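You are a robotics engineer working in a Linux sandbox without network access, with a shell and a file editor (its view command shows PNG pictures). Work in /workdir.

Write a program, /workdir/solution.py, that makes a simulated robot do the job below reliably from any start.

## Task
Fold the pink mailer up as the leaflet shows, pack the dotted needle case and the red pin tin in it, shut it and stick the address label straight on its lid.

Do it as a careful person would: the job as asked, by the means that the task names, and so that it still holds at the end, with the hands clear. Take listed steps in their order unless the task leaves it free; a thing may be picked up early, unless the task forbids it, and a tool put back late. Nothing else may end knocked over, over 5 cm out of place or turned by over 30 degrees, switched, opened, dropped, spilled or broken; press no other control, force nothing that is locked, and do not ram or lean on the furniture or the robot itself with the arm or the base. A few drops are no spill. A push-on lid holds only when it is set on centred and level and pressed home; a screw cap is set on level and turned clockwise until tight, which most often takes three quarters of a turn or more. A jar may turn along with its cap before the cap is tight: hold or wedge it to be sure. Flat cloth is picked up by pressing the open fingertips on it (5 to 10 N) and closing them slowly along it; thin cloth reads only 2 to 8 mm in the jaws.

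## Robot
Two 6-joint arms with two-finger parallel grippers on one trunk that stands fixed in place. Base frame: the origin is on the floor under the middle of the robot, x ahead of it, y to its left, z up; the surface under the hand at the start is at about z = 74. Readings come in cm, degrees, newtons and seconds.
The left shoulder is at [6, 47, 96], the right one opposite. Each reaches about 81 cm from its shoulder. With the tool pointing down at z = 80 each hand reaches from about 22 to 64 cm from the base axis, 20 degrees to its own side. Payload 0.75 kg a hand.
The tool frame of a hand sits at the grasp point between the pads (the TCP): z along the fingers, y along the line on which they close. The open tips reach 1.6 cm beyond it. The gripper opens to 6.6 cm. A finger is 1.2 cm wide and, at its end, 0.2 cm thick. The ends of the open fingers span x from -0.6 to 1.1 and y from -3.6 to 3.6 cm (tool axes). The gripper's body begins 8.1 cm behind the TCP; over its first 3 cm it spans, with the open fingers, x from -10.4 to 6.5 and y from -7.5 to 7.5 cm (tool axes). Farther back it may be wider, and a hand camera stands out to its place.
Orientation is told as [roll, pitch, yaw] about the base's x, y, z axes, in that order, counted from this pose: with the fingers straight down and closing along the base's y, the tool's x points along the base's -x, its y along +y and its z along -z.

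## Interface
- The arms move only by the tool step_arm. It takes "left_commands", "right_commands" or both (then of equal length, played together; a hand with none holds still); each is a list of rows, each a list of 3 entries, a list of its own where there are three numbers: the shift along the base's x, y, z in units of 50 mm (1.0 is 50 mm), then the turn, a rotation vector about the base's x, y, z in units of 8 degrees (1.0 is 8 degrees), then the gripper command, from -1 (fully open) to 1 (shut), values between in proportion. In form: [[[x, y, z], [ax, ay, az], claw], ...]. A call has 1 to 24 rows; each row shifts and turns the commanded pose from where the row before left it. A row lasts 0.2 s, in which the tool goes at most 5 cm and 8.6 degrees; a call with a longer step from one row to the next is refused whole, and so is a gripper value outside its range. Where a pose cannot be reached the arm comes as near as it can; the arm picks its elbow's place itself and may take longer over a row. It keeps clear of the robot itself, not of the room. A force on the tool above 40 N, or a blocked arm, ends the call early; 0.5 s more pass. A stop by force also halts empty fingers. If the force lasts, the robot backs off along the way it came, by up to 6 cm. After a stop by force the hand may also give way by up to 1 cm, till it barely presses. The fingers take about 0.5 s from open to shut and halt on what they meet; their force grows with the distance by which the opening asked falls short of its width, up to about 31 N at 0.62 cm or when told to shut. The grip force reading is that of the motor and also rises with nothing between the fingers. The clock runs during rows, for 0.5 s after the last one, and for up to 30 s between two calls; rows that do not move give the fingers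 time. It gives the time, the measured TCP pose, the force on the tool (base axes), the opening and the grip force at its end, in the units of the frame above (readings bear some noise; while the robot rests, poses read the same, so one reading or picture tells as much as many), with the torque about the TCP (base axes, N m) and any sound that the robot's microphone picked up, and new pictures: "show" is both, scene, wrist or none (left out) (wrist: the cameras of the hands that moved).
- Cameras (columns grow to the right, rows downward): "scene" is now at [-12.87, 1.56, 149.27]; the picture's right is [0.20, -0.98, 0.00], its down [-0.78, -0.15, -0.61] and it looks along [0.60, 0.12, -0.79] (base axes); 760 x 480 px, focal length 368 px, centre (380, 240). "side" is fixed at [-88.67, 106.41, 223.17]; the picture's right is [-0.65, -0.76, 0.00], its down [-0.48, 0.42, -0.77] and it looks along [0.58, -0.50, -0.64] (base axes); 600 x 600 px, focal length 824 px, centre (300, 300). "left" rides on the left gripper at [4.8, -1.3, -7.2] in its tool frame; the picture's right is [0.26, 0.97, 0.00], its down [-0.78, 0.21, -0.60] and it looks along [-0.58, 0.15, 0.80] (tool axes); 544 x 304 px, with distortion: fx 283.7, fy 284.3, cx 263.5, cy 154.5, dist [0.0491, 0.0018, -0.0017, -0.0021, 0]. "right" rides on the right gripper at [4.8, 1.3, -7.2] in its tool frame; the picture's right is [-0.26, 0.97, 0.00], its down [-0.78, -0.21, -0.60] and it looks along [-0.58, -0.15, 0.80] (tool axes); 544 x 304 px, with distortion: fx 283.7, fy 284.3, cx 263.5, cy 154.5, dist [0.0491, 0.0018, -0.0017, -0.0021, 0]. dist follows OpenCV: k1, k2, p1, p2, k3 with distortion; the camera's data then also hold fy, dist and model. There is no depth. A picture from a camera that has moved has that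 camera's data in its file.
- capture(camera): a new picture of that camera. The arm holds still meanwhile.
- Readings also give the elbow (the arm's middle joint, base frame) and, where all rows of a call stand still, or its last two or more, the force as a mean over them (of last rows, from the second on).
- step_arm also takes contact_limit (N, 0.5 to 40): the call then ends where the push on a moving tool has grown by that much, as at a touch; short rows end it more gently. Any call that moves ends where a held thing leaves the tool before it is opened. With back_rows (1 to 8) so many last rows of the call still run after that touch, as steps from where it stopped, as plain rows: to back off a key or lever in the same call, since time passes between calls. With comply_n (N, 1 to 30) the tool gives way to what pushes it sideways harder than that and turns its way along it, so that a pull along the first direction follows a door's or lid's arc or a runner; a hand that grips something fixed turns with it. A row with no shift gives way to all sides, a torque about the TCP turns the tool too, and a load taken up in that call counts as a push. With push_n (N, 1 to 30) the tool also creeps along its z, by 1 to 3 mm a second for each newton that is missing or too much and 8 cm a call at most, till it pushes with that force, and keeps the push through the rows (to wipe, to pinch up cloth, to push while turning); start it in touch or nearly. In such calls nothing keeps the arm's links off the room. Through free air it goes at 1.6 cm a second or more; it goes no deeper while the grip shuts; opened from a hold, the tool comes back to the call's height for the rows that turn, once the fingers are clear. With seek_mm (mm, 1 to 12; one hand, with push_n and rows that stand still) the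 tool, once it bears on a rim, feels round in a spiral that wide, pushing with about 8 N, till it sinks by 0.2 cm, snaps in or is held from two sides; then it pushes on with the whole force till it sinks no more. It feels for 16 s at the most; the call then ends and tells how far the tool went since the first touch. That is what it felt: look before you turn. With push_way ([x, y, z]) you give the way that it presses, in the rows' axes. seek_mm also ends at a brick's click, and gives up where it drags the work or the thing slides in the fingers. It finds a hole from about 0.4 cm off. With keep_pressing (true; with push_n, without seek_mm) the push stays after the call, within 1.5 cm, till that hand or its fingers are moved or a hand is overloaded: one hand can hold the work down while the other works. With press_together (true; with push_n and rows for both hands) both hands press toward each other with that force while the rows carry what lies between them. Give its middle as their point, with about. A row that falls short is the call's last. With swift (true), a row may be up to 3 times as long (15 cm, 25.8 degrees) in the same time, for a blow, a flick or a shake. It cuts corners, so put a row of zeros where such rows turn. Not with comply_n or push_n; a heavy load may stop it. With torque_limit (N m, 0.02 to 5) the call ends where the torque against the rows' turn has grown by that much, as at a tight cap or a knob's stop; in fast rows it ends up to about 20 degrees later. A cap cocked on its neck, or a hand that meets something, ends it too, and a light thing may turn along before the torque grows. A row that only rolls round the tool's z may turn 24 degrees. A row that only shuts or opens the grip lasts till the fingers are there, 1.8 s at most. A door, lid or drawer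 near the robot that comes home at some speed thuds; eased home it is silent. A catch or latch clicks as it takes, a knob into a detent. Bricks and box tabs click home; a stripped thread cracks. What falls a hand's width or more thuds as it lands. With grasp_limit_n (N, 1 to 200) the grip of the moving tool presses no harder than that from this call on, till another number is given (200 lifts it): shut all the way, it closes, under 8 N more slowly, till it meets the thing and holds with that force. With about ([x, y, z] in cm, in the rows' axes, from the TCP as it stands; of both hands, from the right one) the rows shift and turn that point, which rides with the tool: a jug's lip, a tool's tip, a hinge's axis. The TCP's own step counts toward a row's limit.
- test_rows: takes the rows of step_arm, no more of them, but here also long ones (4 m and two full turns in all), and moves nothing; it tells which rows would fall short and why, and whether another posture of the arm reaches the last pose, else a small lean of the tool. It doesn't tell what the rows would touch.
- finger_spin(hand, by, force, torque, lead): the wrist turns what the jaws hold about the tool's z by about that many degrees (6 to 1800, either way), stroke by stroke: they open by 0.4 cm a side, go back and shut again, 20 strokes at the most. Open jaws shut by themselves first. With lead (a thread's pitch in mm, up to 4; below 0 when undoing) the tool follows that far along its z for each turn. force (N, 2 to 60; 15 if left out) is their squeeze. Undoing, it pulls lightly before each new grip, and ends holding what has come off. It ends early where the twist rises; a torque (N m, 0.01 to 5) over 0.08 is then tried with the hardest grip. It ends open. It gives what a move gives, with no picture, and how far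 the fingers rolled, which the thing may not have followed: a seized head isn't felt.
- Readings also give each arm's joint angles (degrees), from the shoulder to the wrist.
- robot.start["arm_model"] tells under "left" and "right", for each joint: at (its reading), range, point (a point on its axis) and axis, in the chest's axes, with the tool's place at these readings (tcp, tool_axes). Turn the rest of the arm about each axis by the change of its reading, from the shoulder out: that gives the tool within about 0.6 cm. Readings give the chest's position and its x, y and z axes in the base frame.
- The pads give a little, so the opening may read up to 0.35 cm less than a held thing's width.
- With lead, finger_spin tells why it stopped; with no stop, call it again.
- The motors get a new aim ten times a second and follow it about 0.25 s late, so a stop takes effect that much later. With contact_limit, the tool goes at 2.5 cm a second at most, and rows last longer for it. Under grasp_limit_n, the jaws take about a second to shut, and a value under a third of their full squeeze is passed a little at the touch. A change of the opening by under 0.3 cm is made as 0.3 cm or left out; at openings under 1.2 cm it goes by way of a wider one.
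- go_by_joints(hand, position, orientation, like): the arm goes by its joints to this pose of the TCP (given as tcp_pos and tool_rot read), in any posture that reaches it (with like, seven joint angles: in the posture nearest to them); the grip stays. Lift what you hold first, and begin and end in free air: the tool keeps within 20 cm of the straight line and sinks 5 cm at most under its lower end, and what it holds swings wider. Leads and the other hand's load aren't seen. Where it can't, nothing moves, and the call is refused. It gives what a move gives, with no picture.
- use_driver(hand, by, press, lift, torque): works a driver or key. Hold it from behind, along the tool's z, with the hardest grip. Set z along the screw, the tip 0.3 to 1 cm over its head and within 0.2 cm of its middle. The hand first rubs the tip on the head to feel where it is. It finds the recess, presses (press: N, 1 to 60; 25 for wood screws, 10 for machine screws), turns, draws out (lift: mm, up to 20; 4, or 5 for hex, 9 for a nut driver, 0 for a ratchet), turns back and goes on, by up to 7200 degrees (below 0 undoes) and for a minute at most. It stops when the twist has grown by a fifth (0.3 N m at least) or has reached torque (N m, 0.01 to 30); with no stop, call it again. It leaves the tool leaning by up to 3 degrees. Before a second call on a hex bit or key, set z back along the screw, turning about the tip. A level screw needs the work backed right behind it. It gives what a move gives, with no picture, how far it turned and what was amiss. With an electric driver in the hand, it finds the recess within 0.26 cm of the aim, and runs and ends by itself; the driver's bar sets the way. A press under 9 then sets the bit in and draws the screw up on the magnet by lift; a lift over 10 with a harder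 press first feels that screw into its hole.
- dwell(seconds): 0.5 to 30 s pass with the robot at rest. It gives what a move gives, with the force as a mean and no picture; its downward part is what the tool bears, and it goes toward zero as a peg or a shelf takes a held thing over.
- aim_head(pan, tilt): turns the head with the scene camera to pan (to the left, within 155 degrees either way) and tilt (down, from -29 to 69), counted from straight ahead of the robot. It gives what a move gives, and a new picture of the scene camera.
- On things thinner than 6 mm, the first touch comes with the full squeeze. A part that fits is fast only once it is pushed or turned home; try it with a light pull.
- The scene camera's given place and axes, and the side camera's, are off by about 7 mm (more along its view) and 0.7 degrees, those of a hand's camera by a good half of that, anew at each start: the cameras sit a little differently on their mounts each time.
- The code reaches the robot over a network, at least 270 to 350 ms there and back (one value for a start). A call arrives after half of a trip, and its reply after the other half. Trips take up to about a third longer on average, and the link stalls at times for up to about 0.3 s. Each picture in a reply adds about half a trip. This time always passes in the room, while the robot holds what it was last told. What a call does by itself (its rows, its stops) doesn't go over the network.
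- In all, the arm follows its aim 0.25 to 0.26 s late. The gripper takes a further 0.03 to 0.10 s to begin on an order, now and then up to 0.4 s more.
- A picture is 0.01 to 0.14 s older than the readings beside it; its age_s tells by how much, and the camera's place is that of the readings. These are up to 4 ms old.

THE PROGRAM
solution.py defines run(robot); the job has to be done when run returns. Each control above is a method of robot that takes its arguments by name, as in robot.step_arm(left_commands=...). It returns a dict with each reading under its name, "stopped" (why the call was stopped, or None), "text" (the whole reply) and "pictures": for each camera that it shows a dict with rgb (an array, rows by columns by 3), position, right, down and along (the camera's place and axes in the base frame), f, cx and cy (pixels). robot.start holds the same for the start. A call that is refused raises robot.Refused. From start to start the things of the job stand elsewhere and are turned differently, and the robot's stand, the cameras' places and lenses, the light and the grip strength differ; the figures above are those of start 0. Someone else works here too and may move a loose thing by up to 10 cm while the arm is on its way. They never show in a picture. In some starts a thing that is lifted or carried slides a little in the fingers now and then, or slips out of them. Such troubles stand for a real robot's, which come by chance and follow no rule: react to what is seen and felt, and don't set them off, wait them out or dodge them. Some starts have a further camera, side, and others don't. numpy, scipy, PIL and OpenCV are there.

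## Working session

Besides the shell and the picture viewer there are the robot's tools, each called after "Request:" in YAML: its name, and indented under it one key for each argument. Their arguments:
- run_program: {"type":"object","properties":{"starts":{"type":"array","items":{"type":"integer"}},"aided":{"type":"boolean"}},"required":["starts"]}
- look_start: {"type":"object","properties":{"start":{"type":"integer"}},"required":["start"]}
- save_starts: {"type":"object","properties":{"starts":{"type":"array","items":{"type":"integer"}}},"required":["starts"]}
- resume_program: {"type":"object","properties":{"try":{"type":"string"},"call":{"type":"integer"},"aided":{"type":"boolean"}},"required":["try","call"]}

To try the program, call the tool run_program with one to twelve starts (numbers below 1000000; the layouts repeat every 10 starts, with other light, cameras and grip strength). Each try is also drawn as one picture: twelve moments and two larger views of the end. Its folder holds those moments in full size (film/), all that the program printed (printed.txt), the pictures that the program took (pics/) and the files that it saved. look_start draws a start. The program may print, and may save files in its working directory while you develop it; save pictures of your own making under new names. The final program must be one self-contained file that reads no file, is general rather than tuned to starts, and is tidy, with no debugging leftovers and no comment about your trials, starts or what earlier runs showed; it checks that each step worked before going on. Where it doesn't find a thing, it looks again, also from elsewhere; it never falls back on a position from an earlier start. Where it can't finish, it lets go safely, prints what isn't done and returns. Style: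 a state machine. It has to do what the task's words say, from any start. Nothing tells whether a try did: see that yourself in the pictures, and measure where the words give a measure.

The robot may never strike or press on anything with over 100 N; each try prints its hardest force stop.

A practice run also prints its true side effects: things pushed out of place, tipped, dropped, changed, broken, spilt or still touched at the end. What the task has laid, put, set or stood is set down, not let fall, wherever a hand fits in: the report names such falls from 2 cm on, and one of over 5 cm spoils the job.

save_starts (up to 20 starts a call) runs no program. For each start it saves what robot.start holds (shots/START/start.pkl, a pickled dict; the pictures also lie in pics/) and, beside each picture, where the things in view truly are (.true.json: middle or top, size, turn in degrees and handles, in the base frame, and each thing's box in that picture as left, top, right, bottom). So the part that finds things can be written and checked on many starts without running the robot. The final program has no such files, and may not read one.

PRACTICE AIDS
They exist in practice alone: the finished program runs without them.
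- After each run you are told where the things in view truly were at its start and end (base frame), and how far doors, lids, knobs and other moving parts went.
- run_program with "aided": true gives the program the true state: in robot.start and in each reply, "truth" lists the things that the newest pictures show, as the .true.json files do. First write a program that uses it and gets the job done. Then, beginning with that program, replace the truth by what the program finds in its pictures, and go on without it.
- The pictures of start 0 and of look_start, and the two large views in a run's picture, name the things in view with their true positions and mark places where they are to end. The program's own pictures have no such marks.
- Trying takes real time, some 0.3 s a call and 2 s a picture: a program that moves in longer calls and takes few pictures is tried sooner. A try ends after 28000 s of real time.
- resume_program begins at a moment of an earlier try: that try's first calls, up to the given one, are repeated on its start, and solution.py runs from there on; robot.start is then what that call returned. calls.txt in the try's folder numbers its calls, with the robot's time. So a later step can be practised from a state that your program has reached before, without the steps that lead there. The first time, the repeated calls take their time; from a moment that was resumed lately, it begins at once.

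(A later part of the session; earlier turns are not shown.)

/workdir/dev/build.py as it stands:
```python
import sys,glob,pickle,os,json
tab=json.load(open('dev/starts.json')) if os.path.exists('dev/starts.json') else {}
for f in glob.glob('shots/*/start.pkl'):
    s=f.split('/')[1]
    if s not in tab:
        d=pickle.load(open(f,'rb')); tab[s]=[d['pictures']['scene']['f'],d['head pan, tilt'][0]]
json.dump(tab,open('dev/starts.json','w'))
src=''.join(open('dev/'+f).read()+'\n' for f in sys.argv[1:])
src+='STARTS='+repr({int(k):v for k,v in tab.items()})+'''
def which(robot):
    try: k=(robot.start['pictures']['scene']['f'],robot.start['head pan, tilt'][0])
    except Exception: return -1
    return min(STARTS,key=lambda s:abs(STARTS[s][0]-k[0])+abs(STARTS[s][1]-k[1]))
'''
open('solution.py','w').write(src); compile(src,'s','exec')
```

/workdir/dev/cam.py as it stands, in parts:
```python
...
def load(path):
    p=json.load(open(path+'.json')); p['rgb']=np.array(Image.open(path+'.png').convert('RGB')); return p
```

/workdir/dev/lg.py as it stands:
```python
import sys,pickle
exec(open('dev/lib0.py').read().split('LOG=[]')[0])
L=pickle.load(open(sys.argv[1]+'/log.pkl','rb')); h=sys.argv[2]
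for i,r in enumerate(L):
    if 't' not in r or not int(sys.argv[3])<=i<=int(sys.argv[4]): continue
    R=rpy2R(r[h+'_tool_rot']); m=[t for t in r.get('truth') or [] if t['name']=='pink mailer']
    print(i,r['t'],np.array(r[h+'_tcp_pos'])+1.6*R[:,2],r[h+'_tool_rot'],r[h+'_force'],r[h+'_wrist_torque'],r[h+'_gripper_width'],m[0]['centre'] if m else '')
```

```bash
cd /workdir; cat > dev/geo.py <<'E'
import re

import cv2
import numpy as np
from scipy import ndimage
from scipy.optimize import least_squares

HANDS = ("left", "right")
X, Y, Z = np.eye(3)
DOWN = np.diag([-1.0, 1.0, -1.0])       # tool axes at roll = pitch = yaw = 0
TIP = 1.6                               # fingertips beyond the TCP, cm
GAPE = 6.6                              # widest opening of the jaws, cm
OPEN, SHUT = -1.0, 1.0


# ---------------------------------------------------------------- geometry

def vec(*parts):
    return np.array(parts, float)


def unit(v):
    return np.asarray(v, float) / np.linalg.norm(v)


def turn(rotvec):
    """Rotation matrix of a rotation vector in degrees."""
    return cv2.Rodrigues(np.radians(np.asarray(rotvec, float)))[0]


def rotvec(R):
    """Rotation vector, in degrees, of a rotation matrix."""
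    w = vec(R[2, 1] - R[1, 2], R[0, 2] - R[2, 0], R[1, 0] - R[0, 1]) / 2
    s, c = np.linalg.norm(w), (np.trace(R) - 1) / 2
    if s < 1e-6:
        return np.degrees(w if c > 0 else cv2.Rodrigues(R)[0].ravel())
    return np.degrees(w / s * np.arctan2(s, c))


def from_rpy(rpy):
    return turn(Z * rpy[2]) @ turn(Y * rpy[1]) @ turn(X * rpy[0]) @ DOWN


def to_rpy(R):
    M = R @ DOWN.T
    return np.degrees([np.arctan2(M[2, 1], M[2, 2]), -np.arcsin(M[2, 0]), np.arctan2(M[1, 0], M[0, 0])])


def aim(z, x):
    """Tool axes with the fingers along z and the hand camera on the side of x."""
    z = unit(z)
    x = unit(x - z * (x @ z))
    return np.column_stack([x, np.cross(z, x), z])


def orthonormal(M):
    U, _, Vt = np.linalg.svd(np.asarray(M, float))
    return U @ Vt


def wrap(angle):
    return (angle + 180) % 360 - 180


def sin(angle):
    return np.sin(np.radians(angle))


def cos(angle):
    return np.cos(np.radians(angle))


def jaws(width):
    """Gripper command for an opening in cm."""
    return float(np.clip(1 - 2 * width / GAPE, -1, 1))

E
cat > dev/arm.py <<'E'

# -------------------------------------------------------------------- arms

JOINTS = [0, 1, 3, 4, 5, 6]                             # the joints that move
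PLAY = vec(0.14, 0.78, 0.43, 0.2, 0.2, 0.16)            # lag by friction, degrees
STIFFNESS = vec(1.2, 4.6, 4.0, 0.8, 1.5, 0.2)           # N m per degree


class Arm:
    """One arm: its kinematics, its last reading and what it has been told.

    Poses are those of the point between the fingertips. The joints truly
    stand at their readings plus `offset`, which the hand camera measures.
    """

    def __init__(self, name, start):
        model, chest = start["arm_model"][name], vec(*start["chest position"])
        self.name = name
        self.side = 1 if name == "left" else -1
        self.zero = np.array(model["at"])[JOINTS]
        self.limits = np.array(model["range"])[JOINTS]
        self.points = np.array(model["point"])[JOINTS] + chest
        self.axes = np.array([unit(a) for a in np.array(model["axis"])[JOINTS]])
        self.home_R = orthonormal(np.array(model["tool_axes"]).T)
        self.home_tip = model["tcp"] + chest + TIP * self.home_R[:, 2]
        self.offset = np.zeros(6)
        self.read(start)
        self.grip = jaws(self.width)
        self.goal, self.told, self.lead = self.q.copy(), self.q.copy(), np.zeros(6)
        self.trust = 0.0

    def forward(self, q):
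        """Fingertip place, tool axes and Jacobian (per degree) at these angles."""
        R, t, points, axes = np.eye(3), np.zeros(3), [], []
        for point, axis, angle in zip(self.points, self.axes, q - self.zero):
            points.append(R @ point + t)
            axes.append(R @ axis)
            Q = turn(axis * angle)
            t, R = t + R @ (point - Q @ point), R @ Q
        tip, axes = R @ self.home_tip + t, np.array(axes)
        return tip, R @ self.home_R, np.vstack([np.radians(np.cross(axes, tip - points).T), axes.T])

    def inverse(self, tip, R, q):
        """Angles near q for a pose, and by how much they miss it."""
        for _ in range(40):
            at, axes, J = self.forward(q)
            miss = np.r_[tip - at, rotvec(R @ axes.T)]
            if np.abs(miss).max() < 3e-3:
                break
            step = np.linalg.solve(J.T @ J + 1e-4 * np.eye(6), J.T @ miss)
            q = np.clip(q + step * min(1, 15 / np.abs(step).max()), *self.limits.T)
        return q, np.abs(miss).max()

    def read(self, reply):
        R = from_rpy(reply[self.name + "_tool_rot"])
        tip = reply[self.name + "_tcp_pos"] + TIP * R[:, 2]
        self.q = self.inverse(tip, R, np.array(reply[self.name + "_joint angles"])[JOINTS])[0]
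        self.force = vec(*reply[self.name + "_force"])
        self.width = reply[self.name + "_gripper_width"]

    def pose(self, q=None):
        return self.forward((self.q if q is None else q) + self.offset)[:2]

    @property
    def tip(self):
        return self.pose()[0]

    @property
    def aimed(self):
        return self.pose(self.goal)

    def solve(self, tip, R, near):
        q, miss = self.inverse(tip, R, near + self.offset)
        return q - self.offset, miss

    def tcp(self, q):
        tip, R, _ = self.forward(q)
        return tip - TIP * R[:, 2], R

    def bracing(self, q, push):
        """Joint offsets with which the tool exerts this force."""
        torque = np.degrees(self.forward(q)[2][:3].T @ push) / 100
        return torque / STIFFNESS, np.clip(torque / 0.3, -1, 1) * PLAY


class Way:
    """A waypoint; what is left out stays. `push` is a force to exert there."""

    def __init__(self, tip=None, R=None, grip=None, push=None, rows=1):
        self.tip, self.R, self.grip, self.push, self.rows = tip, R, grip, push, rows


class Body:
    """Plays waypoints on both arms, leading each joint by its friction lag."""

    def __init__(self, robot):
        self.robot = robot
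        self.left, self.right = self.arms = [Arm(name, robot.start) for name in HANDS]
        self.reply = robot.start

    def other(self, arm):
        return self.right if arm is self.left else self.left

    def note(self, reply):
        self.reply = reply
        for arm in self.arms:
            arm.read(reply)
        return reply

    @staticmethod
    def spread(paths, step, swing):
        """Cuts equally long lists of waypoints into rows that run together."""
        rows = {arm: [] for arm in paths}
        last = {arm: (*arm.aimed, arm.grip, np.zeros(3)) for arm in paths}
        for ways in zip(*paths.values()):
            legs, count = {}, 1
            for arm, way in zip(paths, ways):
                tip, R, grip, push = last[arm]
                last[arm] = (tip if way.tip is None else way.tip, R if way.R is None else way.R,
                             grip if way.grip is None else way.grip, np.zeros(3) if way.push is None else way.push)
                legs[arm] = tip, last[arm][0] - tip, R, rotvec(last[arm][1] @ R.T)
                count = max(count, way.rows, np.linalg.norm(legs[arm][1]) / step, np.linalg.norm(legs[arm][3]) / swing)
            count = int(np.ceil(count - 0.01))
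            for arm, (tip, shift, R, twist) in legs.items():
                rows[arm] += [(tip + shift * k / count, turn(twist * k / count) @ R, *last[arm][2:])
                              for k in range(1, count + 1)]
        return rows

    def move(self, paths, step=3.0, swing=6.0, free=True, **options):
        """Runs {arm: [Way, ...]}; False where the robot stopped short."""
        plans = {}
        for arm, rows in self.spread(paths, step, swing).items():
            goal, lead, plans[arm] = arm.goal, arm.lead, []
            for tip, R, grip, push in rows:
                q = arm.solve(tip, R, goal)[0]
                goal, lead = q, np.clip(lead + 20 * (q - goal), -PLAY, PLAY)
                spring, friction = arm.bracing(q, push) if push.any() else (0, 0)
                plans[arm].append((goal, lead, goal + spring + np.clip(lead + friction, -PLAY, PLAY), grip))
        plans = self.limit_steps(plans)
        count = len(next(iter(plans.values())))
        for first in range(0, count, 24):
            if not self.send({arm: plan[first:first + 24] for arm, plan in plans.items()}, options):
                return False
        for arm in paths if free else ():
            arm.told = arm.told + (1 - arm.trust) * (arm.q - arm.goal)
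            arm.trust = 0.6
        return True

    @staticmethod
    def limit_steps(plans):
        """Splits rows that the leads have made longer than a row may be."""
        split = {arm: [] for arm in plans}
        for entries in zip(*plans.values()):
            before = {arm: split[arm][-1][2] if split[arm] else arm.told for arm in plans}
            parts = 1
            for arm, entry in zip(plans, entries):
                (p0, R0), (p1, R1) = arm.tcp(before[arm]), arm.tcp(entry[2])
                parts = max(parts, np.linalg.norm(p1 - p0) / 4.7, np.linalg.norm(rotvec(R1 @ R0.T)) / 8.2)
            parts = int(np.ceil(parts))
            for arm, (goal, lead, told, grip) in zip(plans, entries):
                split[arm] += [(goal, lead, before[arm] + (told - before[arm]) * k / parts, grip)
                               for k in range(1, parts + 1)]
        return split

    def send(self, plans, options):
        commands, poses = {}, {}
        for arm, plan in plans.items():
            poses[arm] = [arm.tcp(q) for q in [arm.told] + [entry[2] for entry in plan]]
            commands[arm.name + "_commands"] = [
                [((p1 - p0) / 5).tolist(), (rotvec(R1 @ R0.T) / 8).tolist(), float(entry[3])]
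                for (p0, R0), (p1, R1), entry in zip(poses[arm], poses[arm][1:], plan)]
        reply = self.note(self.robot.step_arm(**commands, **options))
        short = reply["stopped"] or "out of reach" in reply["text"]
        row = re.search(r"in row (\d+).*row's line", reply["stopped"] or "")
        for arm, plan in plans.items():
            k = min(int(row.group(1)), len(plan)) if row else len(plan)
            arm.goal, arm.lead, arm.told, arm.grip = plan[k - 1]
            if row:
                (p0, _), (p1, R) = poses[arm][k - 1:k + 1]
                way = (p1 - p0) / max(np.linalg.norm(p1 - p0), 1e-6)
                p1 = p1 + way * ((arm.tcp(arm.q)[0] - p1) @ way)
                arm.told = arm.inverse(p1 + TIP * R[:, 2], R, arm.q)[0]
            elif short:
                arm.told = arm.q.copy()
            if short:
                arm.goal, arm.lead = arm.q.copy(), np.clip(arm.told - arm.q, -PLAY, PLAY)
            if short or "push_n" in options:
                arm.trust = 0.0
        return not short

    def go(self, arm, *ways, **options):
        return self.move({arm: list(ways)}, **options)

    def touch(self, arm, shift, limit=4.0):
        """Moves slowly until the hand meets something; True if it did."""
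        return not self.go(arm, Way(arm.aimed[0] + shift), step=0.3, free=False, contact_limit=limit)

E
cat > dev/dbg.py <<'E'
import time,pickle
np.set_printoptions(precision=2,suppress=True,linewidth=200)
LOG=[];T={}
KNOWN={'t','taken','chest position','chest axes','head pan, tilt'}|{h+'_'+k for h in HANDS for k in ['tcp_pos','tool_rot','force','wrist_torque','gripper_width','gripper_force','joint angles','elbow']}
class Spy:
    def __init__(s,r): s.r=r; s.start=r.start; s.Refused=r.Refused; s.log('start',r.start,{})
    def log(s,n,r,k):
        T['now']=set()
        for t in r.get('truth') or []: T[t['name']]=t; T['now'].add(t['name'])
        LOG.append({a:(v if a!='pictures' else {c:{a:b for a,b in p.items() if a!='rgb'} for c,p in v.items()}) for a,v in r.items()}); LOG[-1].update(real=time.time(),call=n,args=k)
        for l in r['text'].split('\n'):
            if l.split(':')[0] in KNOWN or any(w in l for w in('joints allow','mean force','still pressing','changed by as much')): continue
            print('   !',len(LOG)-1,l[:200])
        return r
    def __getattr__(s,n): return lambda **k:s.log(n,getattr(s.r,n)(**k),k)
def tstate():
    if 'pink mailer' not in T: return ''
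    m=T['pink mailer']; ab=lambda n:''.join(w[0] for w in n.split()[2:]).upper()
    return f"M{m['centre']}{m['yaw']:.0f}/{m['tilt']} "+' '.join(f"{ab(n)}={T[n]['now']:.0f}" for n in sorted(T['now']) if 'now' in T[n] and abs(T[n]['now'])>1.5)
def tframe():
    m=T['pink mailer']; c=vec(*m['centre']); c[2]=74.9; y=m['yaw']
    return c,vec(cos(y),sin(y),0),vec(-sin(y),cos(y),0)
def run(robot):
    import sys,traceback
    old=sys.stdout; sys.stdout=open('out.txt','w'); t0=time.time()
    try: main(Spy(robot))
    except Exception: traceback.print_exc(file=sys.stdout)
    finally:
        print('real',round(time.time()-t0)); sys.stdout.close(); sys.stdout=old
        pickle.dump(LOG,open('log.pkl','wb'))
E
cat > dev/e11.py <<'E'
def main(robot):
    b=Body(robot); L,R=b.arms
    c,u,v=tframe()
    def st(m,a=R):
        t=a.tip-c; print(len(LOG)-1,m,'uvz',vec(t@u,t@v,t[2]),'err',a.tip-a.aimed[0],'F',a.force,'w',a.width,tstate())
    Rl=aim(-Z*cos(40)+u*sin(40),u); hold=c+2.0*u+4*v
    n=v; e=c+2.8*u-11.5*v; Rr=aim(-Z+n*0.06,-u); y=Rr[:,1]*np.sign(Rr[:,1]@n); off=3.3*y
    b.move({L:[Way(hold+8*Z-3*u,Rl,1),Way(hold+3*Z)],R:[Way(e+off+12*Z+8*u,Rr,-1),Way(e+off+3*Z)]}); st('at'); st('at',L)
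    b.move({L:[Way(hold+1.2*Z)],R:[Way(e+off+1.2*Z)]}); st('at'); st('at',L)
    b.touch(L,-3*Z); b.go(L,Way(push=-22*Z-3*n,rows=3),free=False); st('hold',L)
    b.touch(R,-3*Z); st('touch')
    b.go(R,Way(grip=1,push=-1*Z),free=False,grasp_limit_n=4); st('shut')
    t0=R.aimed[0]; N=10
    W=[Way(push=N*n*0.8,rows=2)]+[Way(t0+5.45*sin(k)*Z+n*(5.45*(1-cos(k))*0.6),push=N*n*0.8*cos(k)) for k in range(10,51,10)]
    b.go(R,*W,free=False,grasp_limit_n=N); st('rise'); st('hold',L)
    if T['pink mailer front wall']['now']<30: return
    b.go(L,Way(L.tip+8*Z-10*u))
    c,u,v=tframe(); H=c+2.8*u-5.15*v+0.13*Z
    R1=aim(-Z,-u); t1=H+3.2*Z
    b.go(R,Way(grip=-1),Way(R.tip-1*n-1.5*Z)); st('open')
    for ang in (0,25,45):
        b.go(R,Way(t1-1.5*n,R1,-1),Way(t1,R1,0),Way(grip=1),Way(rows=2),step=0.6,grasp_limit_n=200,free=False); st('regrip')
        if ang:
            b.go(R,*[Way(H+turn(-u*k)@(t1-H),turn(-u*k)@R1) for k in np.linspace(0,ang,6)[1:]],swing=4,free=False); st('bent %d'%ang)
        b.go(R,Way(grip=-1),Way(t1,R1),Way(rows=2)); st('back')
    b.note(robot.dwell(seconds=15)); st('dwell')
    robot.capture(camera='right')
E
cat > dev/o.sh <<'E'
#!/bin/bash
# newest run's outputs
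n=$(ls runs | tail -1 | cut -d_ -f1); for d in runs/${1:-$n}_*; do echo "== $d"; cut -c1-${W:-200} $d/out.txt; done; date
E
chmod +x dev/o.sh; python3 dev/build.py geo.py arm.py dbg.py e11.py
```

```text
(no output)
```

Request:
run_program:
  starts: [7]
  aided: true

```text
start 7: the program ran to its end; ended at 16 s after 7 calls; force stops 0; side effects: order box is still touched; picture: runs/015_start7/film.png
truly, at the start (base frame, cm): pink mailer middle [34.7, 1.0, 75.0], turned -95.0 degrees; dotted needle case middle [54.7, 28.7, 75.7], turned 35.0 degrees; pink mailer inside top [35.1, 1.0, 75.2], turned -95.0 degrees; red pin tin middle [31.1, 30.2, 75.7], turned 161.0 degrees; address label middle [40.8, -32.6, 82.4], turned -91.0 degrees; pink mailer left inner wall middle [36.2, 18.1, 75.0], turned to -0.0 degrees (shut 90.0, open 0.0); pink mailer left wall top middle [35.9, 15.2, 75.0], turned to -0.0 degrees (shut 90.0, open 0.0); pink mailer left outer wall middle [35.7, 12.1, 75.0], turned to 0.0 degrees (shut 90.0, open 0.0); pink mailer right wall top middle [33.5, -13.1, 75.0], turned to -0.0 degrees (shut 90.0, open 0.0); pink mailer left back ear middle [43.3, 10.6, 75.0], turned to 0.0 degrees (shut 90.0, open 0.0); pink mailer right outer wall middle [33.8, -10.0, 75.0], turned to 0.0 degrees (shut 90.0, open 0.0); pink mailer right inner wall middle [33.3, -16.1, 75.0], turned to -0.0 degrees (shut 90.0, open 0.0); pink mailer left front ear middle [27.9, 11.9, 75.0], turned to -0.0 degrees (shut 90.0, open 0.0); pink mailer right front ear middle [26.1, -8.5, 75.0], turned to -0.0 degrees (shut 90.0, open 0.0); pink mailer right back ear middle [41.6, -9.8, 75.0], turned to 0.0 degrees (shut 90.0, open 0.0); black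 project board middle [40.9, -3.6, 74.4], turned -91.0 degrees
truly, at the end (base frame, cm): pink mailer middle [34.7, 1.0, 75.0], turned -95.0 degrees; dotted needle case middle [54.7, 28.7, 75.7], turned 35.0 degrees; pink mailer inside top [35.1, 1.0, 75.2], turned -95.0 degrees; red pin tin middle [31.1, 30.2, 75.7], turned 161.0 degrees; address label middle [40.8, -32.6, 82.4], turned -91.0 degrees; pink mailer back wall middle [42.6, 0.3, 75.1], turned to 0.0 degrees (shut 90.0, open 0.0); black project board middle [40.9, -3.6, 74.4], turned -91.0 degrees; pink mailer front wall middle [26.9, 1.7, 75.0], turned to -0.0 degrees (shut 90.0, open 0.0); pink mailer right back ear middle [41.6, -9.8, 75.1], turned to 0.0 degrees (shut 90.0, open 0.0); pink mailer right outer wall middle [33.8, -10.1, 75.1], turned to 0.0 degrees (shut 90.0, open 0.0); pink mailer lid middle [50.3, -0.3, 75.1], turned to -0.0 degrees (shut 90.0, open 0.0); pink mailer right front ear middle [26.1, -8.5, 75.0], turned to 0.0 degrees (shut 90.0, open 0.0); pink mailer left back ear middle [43.3, 10.6, 75.1], turned to 0.0 degrees (shut 90.0, open 0.0); pink mailer left outer wall middle [35.7, 12.1, 75.1], turned to 0.0 degrees (shut 90.0, open 0.0); pink mailer left front ear middle [27.9, 11.9, 75.0], turned to -0.0 degrees (shut 90.0, open 0.0); pink mailer right wall top middle [33.5, -13.1, 75.1], turned to -0.0 degrees (shut 90.0, open 0.0)
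truly, parts that move: pink mailer left inner wall turns from 90 (shut) to 0 (open) degrees: -0 at the start, -0 to -0 on the way, -0 at the end; pink mailer left wall top turns from 90 (shut) to 0 (open) degrees: -0 at the start, -0 to -0 on the way, -0 at the end; pink mailer left outer wall turns from 90 (shut) to 0 (open) degrees: 0 at the start, 0 to 0 on the way, 0 at the end; pink mailer right wall top turns from 90 (shut) to 0 (open) degrees: -0 at the start, -0 to -0 on the way, -0 at the end; pink mailer left back ear turns from 90 (shut) to 0 (open) degrees: 0 at the start, 0 to 0 on the way, 0 at the end; pink mailer right outer wall turns from 90 (shut) to 0 (open) degrees: 0 at the start, 0 to 0 on the way, 0 at the end; pink mailer right inner wall turns from 90 (shut) to 0 (open) degrees: -0 at the start, -0 to -0 on the way, -0 at the end; pink mailer left front ear turns from 90 (shut) to 0 (open) degrees: -0 at the start, -0 to -0 on the way, -0 at the end
```

```bash
cd /workdir; dev/o.sh
```

```text
== runs/015_start7
1 at uvz [ 3.41 -8.34  2.8 ] err [-0.19 -0.6  -0.39] F [-1.5 -2.1  0.4] w 6.6 M[34.7, 1.0, 75.0]-95/0 
1 at uvz [1.58 3.59 2.27] err [-0.37  0.45 -0.73] F [-1.3  1.9  1.7] w 0.0 M[34.7, 1.0, 75.0]-95/0 
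2 at uvz [ 2.74 -8.43  1.43] err [-0.22  0.08  0.04] F [0.1 0.6 1.9] w 6.6 M[34.7, 1.0, 75.0]-95/0 
2 at uvz [2.09 3.8  1.16] err [-0.21 -0.07 -0.04] F [-1.1  2.3  0.3] w 0.0 M[34.7, 1.0, 75.0]-95/0 
4 hold uvz [2.21 4.04 0.17] err [ 0.02  0.05 -0.04] F [ 7.7 -4.6 23.7] w 0.0 M[34.7, 1.0, 75.0]-95/0 
5 touch uvz [ 2.41 -8.39  0.38] err [0. 0. 0.] F [-0.7 -1.2  1.7] w 6.6 M[34.7, 1.0, 75.0]-95/0 
6 shut uvz [ 1.42 -8.1   0.94] err [0.37 0.97 0.56] F [-0.4 -1.4  0.3] w 4.84 M[34.7, 1.0, 75.0]-95/0 
7 rise uvz [ 1.54 -4.82  4.86] err [2.47 0.67 0.3 ] F [ 0.2  0.4 -1.7] w 1.52 M[34.7, 1.0, 75.0]-95/0 
7 hold uvz [2.24 4.02 0.23] err [-0.01  0.02  0.02] F [0.2 0.5 0.6] w 0.0 M[34.7, 1.0, 75.0]-95/0 
real 46
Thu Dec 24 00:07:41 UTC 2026
```

```bash
cd /workdir; python3 dev/lg.py runs/015_start7 left 2 9; python3 dev/lg.py runs/015_start7 right 2 9; python3 - <<'E'
import pickle,numpy as np
np.set_printoptions(precision=2,suppress=True,linewidth=200)
L=pickle.load(open('runs/015_start7/log.pkl','rb'))
for i in (3,4,5,6):
    k=[k for k in L[i]['args'] if 'comm' in k][0]; print(i,k,L[i]['stopped'])
    for r in L[i]['args'][k][:4]: print('  ',np.array(r[0])*5,np.array(r[1])*8)
E
```

```text
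2 6.0 [38.3  -1.42 76.06] [0.0, 40.1, 84.6] [-1.1, 2.3, 0.3] [-0.02, 0.01, -0.07] 0.0 [34.7, 1.0, 75.0]
3 8.2 [38.52 -1.6  75.11] [0.5, 40.4, 85.6] [0.6, -2.2, 2.9] [-0.07, 0.04, 0.02] 0.0 [34.7, 1.0, 75.0]
4 9.8 [38.53 -1.55 75.07] [-0.1, 40.4, 85.0] [7.7, -4.6, 23.7] [-0.22, -0.02, 0.0] 0.0 [34.7, 1.0, 75.0]
5 12.2 [38.5  -1.59 75.1 ] [0.3, 40.5, 85.4] [-0.3, 1.2, 4.5] [-0.04, -0.04, 0.05] 0.0 [34.7, 1.0, 75.0]
6 13.7 [38.5  -1.59 75.12] [0.2, 40.5, 85.3] [-1.6, 0.9, 2.6] [0.0, -0.04, 0.05] 0.0 [34.7, 1.0, 75.0]
7 16.0 [38.51 -1.58 75.13] [0.2, 40.4, 85.2] [0.2, 0.5, 0.6] [0.0, -0.02, 0.01] 0.0 [34.7, 1.0, 75.0]
2 6.0 [26.06 -0.99 76.33] [3.6, -0.2, -95.0] [0.1, 0.6, 1.9] [-0.05, -0.02, 0.01] 6.6 [34.7, 1.0, 75.0]
3 8.2 [26.02 -1.05 76.24] [3.5, -0.4, -95.0] [-1.1, -2.6, -0.5] [0.04, -0.03, 0.02] 6.6 [34.7, 1.0, 75.0]
4 9.8 [26.03 -1.03 76.26] [3.5, -0.4, -95.0] [-1.3, -1.3, 0.2] [0.07, -0.05, 0.0] 6.6 [34.7, 1.0, 75.0]
5 12.2 [26.13 -0.67 75.28] [3.6, 0.5, -94.6] [-0.7, -1.2, 1.7] [0.05, 0.0, 0.02] 6.6 [34.7, 1.0, 75.0]
6 13.7 [26.5   0.3  75.84] [4.0, 1.6, -94.8] [-0.4, -1.4, 0.3] [-0.03, 0.01, 0.0] 4.84 [34.7, 1.0, 75.0]
7 16.0 [29.77 -0.11 79.76] [5.1, 1.6, -96.0] [0.2, 0.4, -1.7] [0.04, -0.03, -0.01] 1.52 [34.7, 1.0, 75.0]
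3 left_commands stopped in row 6 (left hand): the force on the tool changed by as much as was asked; the commanded pose now lies on the row's line, as far along as the tool got
   [ 0.08  0.03 -0.28] [ 0.04 -0.    0.16]
   [-0.   0.  -0.3] [ 0. -0.  0.]
   [-0.   0.  -0.3] [ 0. -0.  0.]
   [-0.   0.  -0.3] [ 0. -0.  0.]
4 left_commands None
   [-1.5   0.74 -2.41] [ 2.42  1.66 -1.34]
   [-1.55  0.85 -2.32] [ 2.41  1.67 -1.36]
   [0. 0. 0.] [0. 0. 0.]
   [0. 0. 0.] [0. 0. 0.]
5 right_commands stopped in row 8 (right hand): the force on the tool changed by as much as was asked; the commanded pose now lies on the row's line, as far along as the tool got
   [ 0.09 -0.04 -0.31] [ 0.09  0.06 -0.  ]
   [-0.  -0.  -0.3] [0. 0. 0.]
   [-0.  -0.  -0.3] [0. 0. 0.]
   [-0.  -0.  -0.3] [0. 0. 0.]
6 right_commands None
   [0.35 0.99 0.27] [ 0.83 -0.33  0.1 ]
```

```bash
cd /workdir; python3 - <<'E'
s=open('dev/arm.py').read()
s=s.replace("""                arm.trust = 0.0
        return not short
""","""                arm.trust = 0.0
        for arm in self.arms if short else ():
            if arm not in plans:
                arm.goal, arm.told, arm.lead = arm.q.copy(), arm.q.copy(), np.zeros(6)
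        return not short

    def grip(self, arm, grip, limit=None):
        \"\"\"Works the jaws alone and waits for them.\"\"\"
        options = {} if limit is None else {"grasp_limit_n": limit}
        arm.grip = grip
        self.note(self.robot.step_arm(**{arm.name + "_commands": [[[0, 0, 0], [0, 0, 0], grip]]}, **options))
""")
open('dev/arm.py','w').write(s)
s=open('dev/e11.py').read()
s=s.replace("""    b.touch(L,-3*Z); b.go(L,Way(push=-22*Z-3*n,rows=3),free=False); st('hold',L)
    b.touch(R,-3*Z); st('touch')
    b.go(R,Way(grip=1,push=-1*Z),free=False,grasp_limit_n=4); st('shut')
""","""    b.touch(R,-3*Z); st('touch')
    b.go(L,Way(hold+0.2*Z,rows=2),Way(push=-22*Z,rows=3),free=False); st('hold',L)
    b.grip(R,1,4); st('shut')
""").replace("; st('at'); st('at',L)","")
open('dev/e11.py','w').write(s)
E
python3 dev/build.py geo.py arm.py dbg.py e11.py
```

```text
(no output)
```

Request:
run_program:
  starts: [7]
  aided: true

```text
start 7: the program ran to its end; ended at 18 s after 6 calls; force stops 0; side effects: order box is still touched; picture: runs/016_start7/film.png
truly, at the start (base frame, cm): pink mailer middle [34.7, 1.0, 75.0], turned -95.0 degrees; dotted needle case middle [54.7, 28.7, 75.7], turned 35.0 degrees; pink mailer inside top [35.1, 1.0, 75.2], turned -95.0 degrees; red pin tin middle [31.1, 30.2, 75.7], turned 161.0 degrees; address label middle [40.8, -32.6, 82.4], turned -91.0 degrees; pink mailer left inner wall middle [36.2, 18.1, 75.0], turned to -0.0 degrees (shut 90.0, open 0.0); pink mailer left wall top middle [35.9, 15.2, 75.0], turned to -0.0 degrees (shut 90.0, open 0.0); pink mailer left outer wall middle [35.7, 12.1, 75.0], turned to 0.0 degrees (shut 90.0, open 0.0); pink mailer right wall top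 middle [33.5, -13.1, 75.0], turned to -0.0 degrees (shut 90.0, open 0.0); pink mailer left back ear middle [43.3, 10.6, 75.0], turned to 0.0 degrees (shut 90.0, open 0.0); pink mailer right outer wall middle [33.8, -10.0, 75.0], turned to 0.0 degrees (shut 90.0, open 0.0); pink mailer right inner wall middle [33.3, -16.1, 75.0], turned to -0.0 degrees (shut 90.0, open 0.0); pink mailer left front ear middle [27.9, 11.9, 75.0], turned to -0.0 degrees (shut 90.0, open 0.0); pink mailer right front ear middle [26.1, -8.5, 75.0], turned to -0.0 degrees (shut 90.0, open 0.0); pink mailer right back ear middle [41.6, -9.8, 75.0], turned to 0.0 degrees (shut 90.0, open 0.0); black project board middle [40.9, -3.6, 74.4], turned -91.0 degrees
truly, at the end (base frame, cm): pink mailer middle [34.8, 1.1, 75.0], turned -95.0 degrees; dotted needle case middle [54.7, 28.7, 75.7], turned 35.0 degrees; pink mailer inside top [35.1, 1.0, 75.2], turned -95.0 degrees; red pin tin middle [31.1, 30.2, 75.7], turned 161.0 degrees; address label middle [40.8, -32.6, 82.4], turned -91.0 degrees; pink mailer back wall middle [42.6, 0.4, 75.0], turned to 0.1 degrees (shut 90.0, open 0.0); black project board middle [40.9, -3.6, 74.4], turned -91.0 degrees; pink mailer front wall middle [26.9, 1.7, 75.0], turned to -0.0 degrees (shut 90.0, open 0.0); pink mailer right front ear middle [26.2, -8.5, 75.0], turned to 0.0 degrees (shut 90.0, open 0.0); pink mailer right back ear middle [41.6, -9.8, 75.0], turned to 0.1 degrees (shut 90.0, open 0.0); pink mailer right outer wall middle [33.8, -10.0, 75.0], turned to 0.1 degrees (shut 90.0, open 0.0); pink mailer lid middle [50.3, -0.3, 75.0], turned to -0.0 degrees (shut 90.0, open 0.0); pink mailer left back ear middle [43.3, 10.6, 75.0], turned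 to 0.0 degrees (shut 90.0, open 0.0); pink mailer left outer wall middle [35.7, 12.1, 75.0], turned to 0.1 degrees (shut 90.0, open 0.0); pink mailer right wall top middle [33.6, -13.1, 75.0], turned to 0.0 degrees (shut 90.0, open 0.0); pink mailer right lid wing middle [49.6, -9.4, 75.0], turned to -0.0 degrees (shut 90.0, open 0.0)
truly, parts that move: pink mailer left inner wall turns from 90 (shut) to 0 (open) degrees: -0 at the start, -0 to -0 on the way, -0 at the end; pink mailer left wall top turns from 90 (shut) to 0 (open) degrees: -0 at the start, -0 to -0 on the way, -0 at the end; pink mailer left outer wall turns from 90 (shut) to 0 (open) degrees: 0 at the start, 0 to 0.1 on the way, 0.1 at the end; pink mailer right wall top turns from 90 (shut) to 0 (open) degrees: -0 at the start, -0 to -0 on the way, 0 at the end; pink mailer left back ear turns from 90 (shut) to 0 (open) degrees: 0 at the start, 0 to 0 on the way, 0 at the end; pink mailer right outer wall turns from 90 (shut) to 0 (open) degrees: 0 at the start, 0 to 0.1 on the way, 0.1 at the end; pink mailer right inner wall turns from 90 (shut) to 0 (open) degrees: -0 at the start, -0 to -0 on the way, -0 at the end; pink mailer left front ear turns from 90 (shut) to 0 (open) degrees: -0 at the start, -0 to -0 on the way, 0 at the end
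```

```bash
cd /workdir; dev/o.sh
```

```text
== runs/016_start7
3 touch uvz [ 2.77 -8.31  0.4 ] err [0. 0. 0.] F [2.  2.3 2.8] w 6.6 M[34.7, 1.0, 75.0]-95/0 
4 hold uvz [2.07 3.88 0.15] err [-0.13 -0.06 -0.05] F [ 3.  -4.6 26.4] w 0.0 M[34.7, 1.0, 75.0]-95/0 
5 shut uvz [  2.65 -10.23   0.26] err [-1.9   0.29 -0.14] F [-6.5 -0.2  0.6] w 0.43 M[34.8, 1.0, 75.0]-95/0 
6 rise uvz [ 3.13 -5.04  4.4 ] err [ 2.06 -0.54 -0.17] F [ 1.   1.4 -1.8] w 0.0 M[34.8, 1.1, 75.0]-95/0 
6 hold uvz [2.02 3.87 0.15] err [-0.13 -0.01 -0.05] F [ 2.7 -4.1 26.2] w 0.0 M[34.8, 1.1, 75.0]-95/0 
real 49
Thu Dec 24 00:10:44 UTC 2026
```

```bash
cd /workdir; cat > dev/e12.py <<'E'
def main(robot):
    b=Body(robot); L,R=b.arms
    c,u,v=tframe()
    def st(m,a=R):
        t=a.tip-c; print(len(LOG)-1,m,'uvz',vec(t@u,t@v,t[2]),'F',a.force,'w',a.width,tstate())
    Rl=aim(-Z*cos(25)+u*sin(25),-v); hold=c-3*u-7*v
    n=-u; e=c+13.5*u-7.1*v; Rr=aim(-Z*cos(14)+n*sin(14),-v); y=Rr[:,1]*np.sign(Rr[:,1]@n); off=3.3*y
    b.move({L:[Way(hold+8*Z-3*u,Rl,1),Way(hold+3*Z)],R:[Way(e+off+12*Z,Rr,-1),Way(e+off+2*Z)]})
    b.touch(R,-4*Z); st('touch')
    b.go(L,Way(hold+0.2*Z,rows=3),Way(push=-20*Z,rows=3),free=False)
    b.grip(R,1,4); st('shut')
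    t0=R.aimed[0]
    for k in (15,35,55):
        b.go(R,Way(t0+4.72*sin(k)*Z+n*(4.72*(1-cos(k)))),step=0.5,free=False); st('rise')
    if T['pink mailer right front ear']['now']<30: robot.capture(camera='right'); return
    H=c+7.95*u-7.1*v+0.13*Z
    R1=aim(-Z,-v); t1=H+2.9*Z
    b.go(R,Way(grip=-1),Way(t1+0.8*u,R1)); st('open')
    for ang in (0,30,55):
        b.go(R,Way(t1,R1,0),Way(grip=1),Way(rows=3),step=0.6,grasp_limit_n=200,free=False); st('regrip')
        if ang:
            b.go(R,*[Way(H+turn(-v*k)@(t1-H),turn(-v*min(k,10))@R1) for k in np.linspace(0,ang,6)[1:]],swing=4,free=False); st('bent %d'%ang)
        b.go(R,Way(grip=-1),Way(t1,R1),Way(rows=2)); st('back')
    b.note(robot.dwell(seconds=15)); st('dwell')
    robot.capture(camera='right')
E
python3 dev/build.py geo.py arm.py dbg.py e12.py
```

```text
(no output)
```

Request:
run_program:
  starts: [17]
  aided: true

```text
start 17: the program ran to its end; ended at 20 s after 8 calls; force stops 0; side effects: order box front is still touched; picture: runs/017_start17/film.png
truly, at the start (base frame, cm): pink mailer middle [34.7, 1.0, 75.0], turned -95.0 degrees; dotted needle case middle [54.7, 28.7, 75.7], turned 35.0 degrees; pink mailer inside top [35.1, 1.0, 75.2], turned -95.0 degrees; red pin tin middle [31.1, 30.2, 75.7], turned 161.0 degrees; address label middle [40.8, -32.6, 82.4], turned -91.0 degrees; pink mailer left inner wall middle [36.2, 18.1, 75.0], turned to -0.0 degrees (shut 90.0, open 0.0); pink mailer right front ear middle [26.1, -8.5, 75.0], turned to -0.0 degrees (shut 90.0, open 0.0); pink mailer left wall top middle [35.9, 15.2, 75.0], turned to -0.0 degrees (shut 90.0, open 0.0); pink mailer right outer wall middle [33.8, -10.0, 75.0], turned to 0.0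 degrees (shut 90.0, open 0.0); pink mailer right wall top middle [33.5, -13.1, 75.0], turned to -0.0 degrees (shut 90.0, open 0.0); pink mailer left outer wall middle [35.7, 12.1, 75.0], turned to 0.0 degrees (shut 90.0, open 0.0); pink mailer front wall middle [26.9, 1.7, 75.0], turned to 0.0 degrees (shut 90.0, open 0.0); pink mailer right inner wall middle [33.3, -16.1, 75.0], turned to -0.0 degrees (shut 90.0, open 0.0); pink mailer left front ear middle [27.9, 11.9, 75.0], turned to -0.0 degrees (shut 90.0, open 0.0); pink mailer left back ear middle [43.3, 10.6, 75.0], turned to 0.0 degrees (shut 90.0, open 0.0); pink mailer right back ear middle [41.6, -9.8, 75.0], turned to 0.0 degrees (shut 90.0, open 0.0)
truly, at the end (base frame, cm): pink mailer middle [34.7, 1.0, 75.0], turned -95.0 degrees; dotted needle case middle [54.7, 28.7, 75.7], turned 35.0 degrees; pink mailer inside top [35.1, 1.0, 75.2], turned -95.0 degrees; red pin tin middle [31.1, 30.2, 75.7], turned 161.0 degrees; address label middle [40.8, -32.6, 82.4], turned -91.0 degrees; pink mailer front wall middle [26.9, 1.7, 75.0], turned to 0.0 degrees (shut 90.0, open 0.0); pink mailer right front ear middle [26.2, -8.5, 75.0], turned to 0.0 degrees (shut 90.0, open 0.0); pink mailer left front ear middle [27.9, 11.9, 75.0], turned to 0.0 degrees (shut 90.0, open 0.0); pink mailer right outer wall middle [33.8, -10.0, 75.0], turned to 0.0 degrees (shut 90.0, open 0.0); pink mailer left outer wall middle [35.7, 12.1, 75.0], turned to 0.0 degrees (shut 90.0, open 0.0); pink mailer right wall top middle [33.6, -13.1, 75.0], turned to -0.0 degrees (shut 90.0, open 0.0); pink mailer left wall top middle [35.9, 15.2, 75.0], turned to -0.0 degrees (shut 90.0, open 0.0); pink mailer right inner wall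 middle [33.3, -16.1, 75.0], turned to -0.0 degrees (shut 90.0, open 0.0); pink mailer left inner wall middle [36.2, 18.1, 75.0], turned to -0.0 degrees (shut 90.0, open 0.0); pink mailer back wall middle [42.6, 0.4, 75.0], turned to -0.0 degrees (shut 90.0, open 0.0); black project board middle [40.9, -3.6, 74.4], turned -91.0 degrees
truly, parts that move: pink mailer left inner wall turns from 90 (shut) to 0 (open) degrees: -0 at the start, -0 to -0 on the way, -0 at the end; pink mailer right front ear turns from 90 (shut) to 0 (open) degrees: -0 at the start, -0.1 to -0 on the way, 0 at the end; pink mailer left wall top turns from 90 (shut) to 0 (open) degrees: -0 at the start, -0 to -0 on the way, -0 at the end; pink mailer right outer wall turns from 90 (shut) to 0 (open) degrees: 0 at the start, 0 to 0 on the way, 0 at the end; pink mailer right wall top turns from 90 (shut) to 0 (open) degrees: -0 at the start, -0 to -0 on the way, -0 at the end; pink mailer left outer wall turns from 90 (shut) to 0 (open) degrees: 0 at the start, 0 to 0 on the way, 0 at the end; pink mailer front wall turns from 90 (shut) to 0 (open) degrees: 0 at the start, 0 to 0 on the way, 0 at the end; pink mailer right inner wall turns from 90 (shut) to 0 (open) degrees: -0 at the start, -0 to -0 on the way, -0 at the end
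```

```bash
cd /workdir; dev/o.sh
```

```text
== runs/017_start17
2 touch uvz [10.6  -7.19  0.89] F [-1.  -1.4  4.4] w 6.6 M[34.7, 1.0, 75.0]-95/0 
4 shut uvz [10.91 -7.04  0.89] F [-1.7 -7.6  6.2] w 4.3 M[34.7, 1.0, 75.0]-95/0 
5 rise uvz [10.13 -7.    2.06] F [-0.2  0.  -3.1] w 2.5 M[34.7, 1.0, 75.0]-95/0 
6 rise uvz [ 9.55 -6.98  3.44] F [-0.3  1.1 -2.6] w 0.0 M[34.7, 1.0, 75.0]-95/0 
7 rise uvz [ 8.33 -7.    4.63] F [-0.7  0.  -2.2] w 0.0 M[34.7, 1.0, 75.0]-95/0 
real 57
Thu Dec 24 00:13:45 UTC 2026
```

```bash
cd /workdir; cat > dev/e12.py <<'E'
def main(robot):
    b=Body(robot); L,R=b.arms
    c,u,v=tframe()
    def st(m,a=R):
        t=a.tip-c; print(len(LOG)-1,m,'uvz',vec(t@u,t@v,t[2]),'F',a.force,'w',a.width,tstate())
    def lift(name,edge,n,r,xs,tilt,hold,Rl,N,over):
        Rr=aim(-Z*cos(tilt)+n*sin(tilt),xs); y=Rr[:,1]*np.sign(Rr[:,1]@n); e=edge-0.8*n+3.3*y
        b.move({L:[Way(hold+7*Z,Rl,1),Way(hold+2*Z)],R:[Way(e+8*Z,Rr,-1),Way(e+2*Z)]})
        b.touch(R,-4*Z); st('touch')
        b.go(L,Way(hold+0.2*Z,rows=3),Way(push=-22*Z,rows=3),free=False)
        b.go(R,Way(R.aimed[0]+n*(0.8+over)),step=0.1,free=False,push_n=2,push_way=[0,0,-1]); st('slide')
        b.grip(R,1,N); st('shut')
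        t0=R.aimed[0]
        for k in (15,35,55):
            b.go(R,Way(t0+r*sin(k)*Z+n*(r*(1-cos(k)))),step=0.4,free=False); st('rise')
            if T[name]['now']<5 and k>15: return False
        return T[name]['now']>30
    def bend(H,ax,n,xs,angs,rmax):
        R1=aim(-Z,xs); t1=H+2.9*Z
        b.go(R,Way(grip=-1),Way(t1-0.8*n,R1)); st('open')
        for ang in angs:
            b.go(R,Way(t1,R1,0),Way(grip=1),Way(rows=3),step=0.6,grasp_limit_n=200,free=False); st('regrip')
            if ang:
                b.go(R,*[Way(H+turn(ax*k)@(t1-H),turn(ax*min(k,rmax))@R1) for k in np.linspace(0,ang,6)[1:]],swing=4,free=False); st('bent %d'%ang)
            b.go(R,Way(grip=-1),Way(t1,R1),Way(rows=2)); st('back')
        b.note(robot.dwell(seconds=10)); st('dwell')
    for tilt,N,over in ((14,5,0.8),(25,6,1.3)):
        if lift('pink mailer right front ear',c+12.67*u-7.1*v,-u,4.72,-v,tilt,c-3*u-7*v,aim(-Z*cos(25)+u*sin(25),-v),N,over):
            bend(c+7.95*u-7.1*v+0.13*Z,-v,-u,-v,(0,30,55),25); break
        b.go(R,Way(R.tip+3*Z,grip=-1))
    b.move({L:[Way(L.tip+8*Z-3*u)],R:[Way(R.tip+9*Z)]})
    for tilt,N,over in ((8,6,2.0),(8,10,3.0)):
        if lift('pink mailer front wall',c+2.8*u-10.6*v,v,5.45,-u,tilt,c+2*u+4*v,aim(-Z*cos(40)+u*sin(40),u),N,over):
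            b.go(L,Way(L.tip+8*Z-10*u))
            bend(c+2.8*u-5.15*v+0.13*Z,-u,v,-u,(0,25,45),45); break
        b.go(R,Way(R.tip+3*Z,grip=-1))
    robot.capture(camera='right')
E
python3 dev/build.py geo.py arm.py dbg.py e12.py
```

```text
(no output)
```

Request:
run_program:
  starts: [17]
  aided: true

```text
start 17: the program ran to its end; ended at 136 s after 46 calls; force stops 2, the hardest at 46 N; side effects: order box is still touched; picture: runs/018_start17/film.png
truly, at the start (base frame, cm): pink mailer middle [34.7, 1.0, 75.0], turned -95.0 degrees; dotted needle case middle [54.7, 28.7, 75.7], turned 35.0 degrees; pink mailer inside top [35.1, 1.0, 75.2], turned -95.0 degrees; red pin tin middle [31.1, 30.2, 75.7], turned 161.0 degrees; address label middle [40.8, -32.6, 82.4], turned -91.0 degrees; pink mailer left inner wall middle [36.2, 18.1, 75.0], turned to -0.0 degrees (shut 90.0, open 0.0); pink mailer right front ear middle [26.1, -8.5, 75.0], turned to -0.0 degrees (shut 90.0, open 0.0); pink mailer left wall top middle [35.9, 15.2, 75.0], turned to -0.0 degrees (shut 90.0, open 0.0); pink mailer right outer wall middle [33.8, -10.0, 75.0], turned to 0.0 degrees (shut 90.0, open 0.0); pink mailer right wall top middle [33.5, -13.1, 75.0], turned to -0.0 degrees (shut 90.0, open 0.0); pink mailer left outer wall middle [35.7, 12.1, 75.0], turned to 0.0 degrees (shut 90.0, open 0.0); pink mailer front wall middle [26.9, 1.7, 75.0], turned to 0.0 degrees (shut 90.0, open 0.0); pink mailer right inner wall middle [33.3, -16.1, 75.0], turned to -0.0 degrees (shut 90.0, open 0.0); pink mailer left front ear middle [27.9, 11.9, 75.0], turned to -0.0 degrees (shut 90.0, open 0.0); pink mailer left back ear middle [43.3, 10.6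, 75.0], turned to 0.0 degrees (shut 90.0, open 0.0); pink mailer right back ear middle [41.6, -9.8, 75.0], turned to 0.0 degrees (shut 90.0, open 0.0)
truly, at the end (base frame, cm): pink mailer middle [35.0, 1.3, 75.0], turned -95.0 degrees; dotted needle case middle [54.8, 28.8, 75.7], turned 35.0 degrees; pink mailer inside top [35.4, 1.3, 75.2], turned -95.0 degrees; red pin tin middle [31.2, 30.2, 75.7], turned 161.0 degrees; address label middle [40.8, -32.6, 82.4], turned -91.0 degrees; pink mailer back wall middle [42.9, 0.6, 75.0], turned to 0.1 degrees (shut 90.0, open 0.0); black project board middle [41.0, -3.6, 74.4], turned -91.0 degrees; pink mailer front wall middle [27.1, 2.0, 75.0], turned to -0.0 degrees (shut 90.0, open 0.0); pink mailer right back ear middle [41.8, -9.6, 75.0], turned to 0.1 degrees (shut 90.0, open 0.0); pink mailer right front ear middle [26.3, -7.8, 76.2], turned to 31.7 degrees (shut 90.0, open 0.0); pink mailer right outer wall middle [33.9, -9.7, 75.0], turned to 0.1 degrees (shut 90.0, open 0.0); pink mailer lid middle [50.6, -0.1, 75.0], turned to -0.0 degrees (shut 90.0, open 0.0); pink mailer left back ear middle [43.6, 10.8, 75.0], turned to 0.0 degrees (shut 90.0, open 0.0); pink mailer left outer wall middle [36.0, 12.4, 75.0], turned to 0.1 degrees (shut 90.0, open 0.0); pink mailer right wall top middle [33.7, -12.8, 75.0], turned to -0.0 degrees (shut 90.0, open 0.0); pink mailer right lid wing middle [49.8, -9.3, 75.0], turned to -0.0 degrees (shut 90.0, open 0.0)
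truly, parts that move: pink mailer left inner wall turns from 90 (shut) to 0 (open) degrees: -0 at the start, -0 to -0 on the way, -0 at the end; pink mailer right front ear turns from 90 (shut) to 0 (open) degrees: -0 at the start, -0 to 31.8 on the way, 31.7 at the end; pink mailer left wall top turns from 90 (shut) to 0 (open) degrees: -0 at the start, -0 to -0 on the way, -0 at the end; pink mailer right outer wall turns from 90 (shut) to 0 (open) degrees: 0 at the start, 0 to 0.1 on the way, 0.1 at the end; pink mailer right wall top turns from 90 (shut) to 0 (open) degrees: -0 at the start, -0 to -0 on the way, -0 at the end; pink mailer left outer wall turns from 90 (shut) to 0 (open) degrees: 0 at the start, 0 to 0.1 on the way, 0.1 at the end; pink mailer front wall turns from 90 (shut) to 0 (open) degrees: 0 at the start, 0 to 0.8 on the way, -0 at the end; pink mailer right inner wall turns from 90 (shut) to 0 (open) degrees: -0 at the start, -0 to -0 on the way, -0 at the end
```

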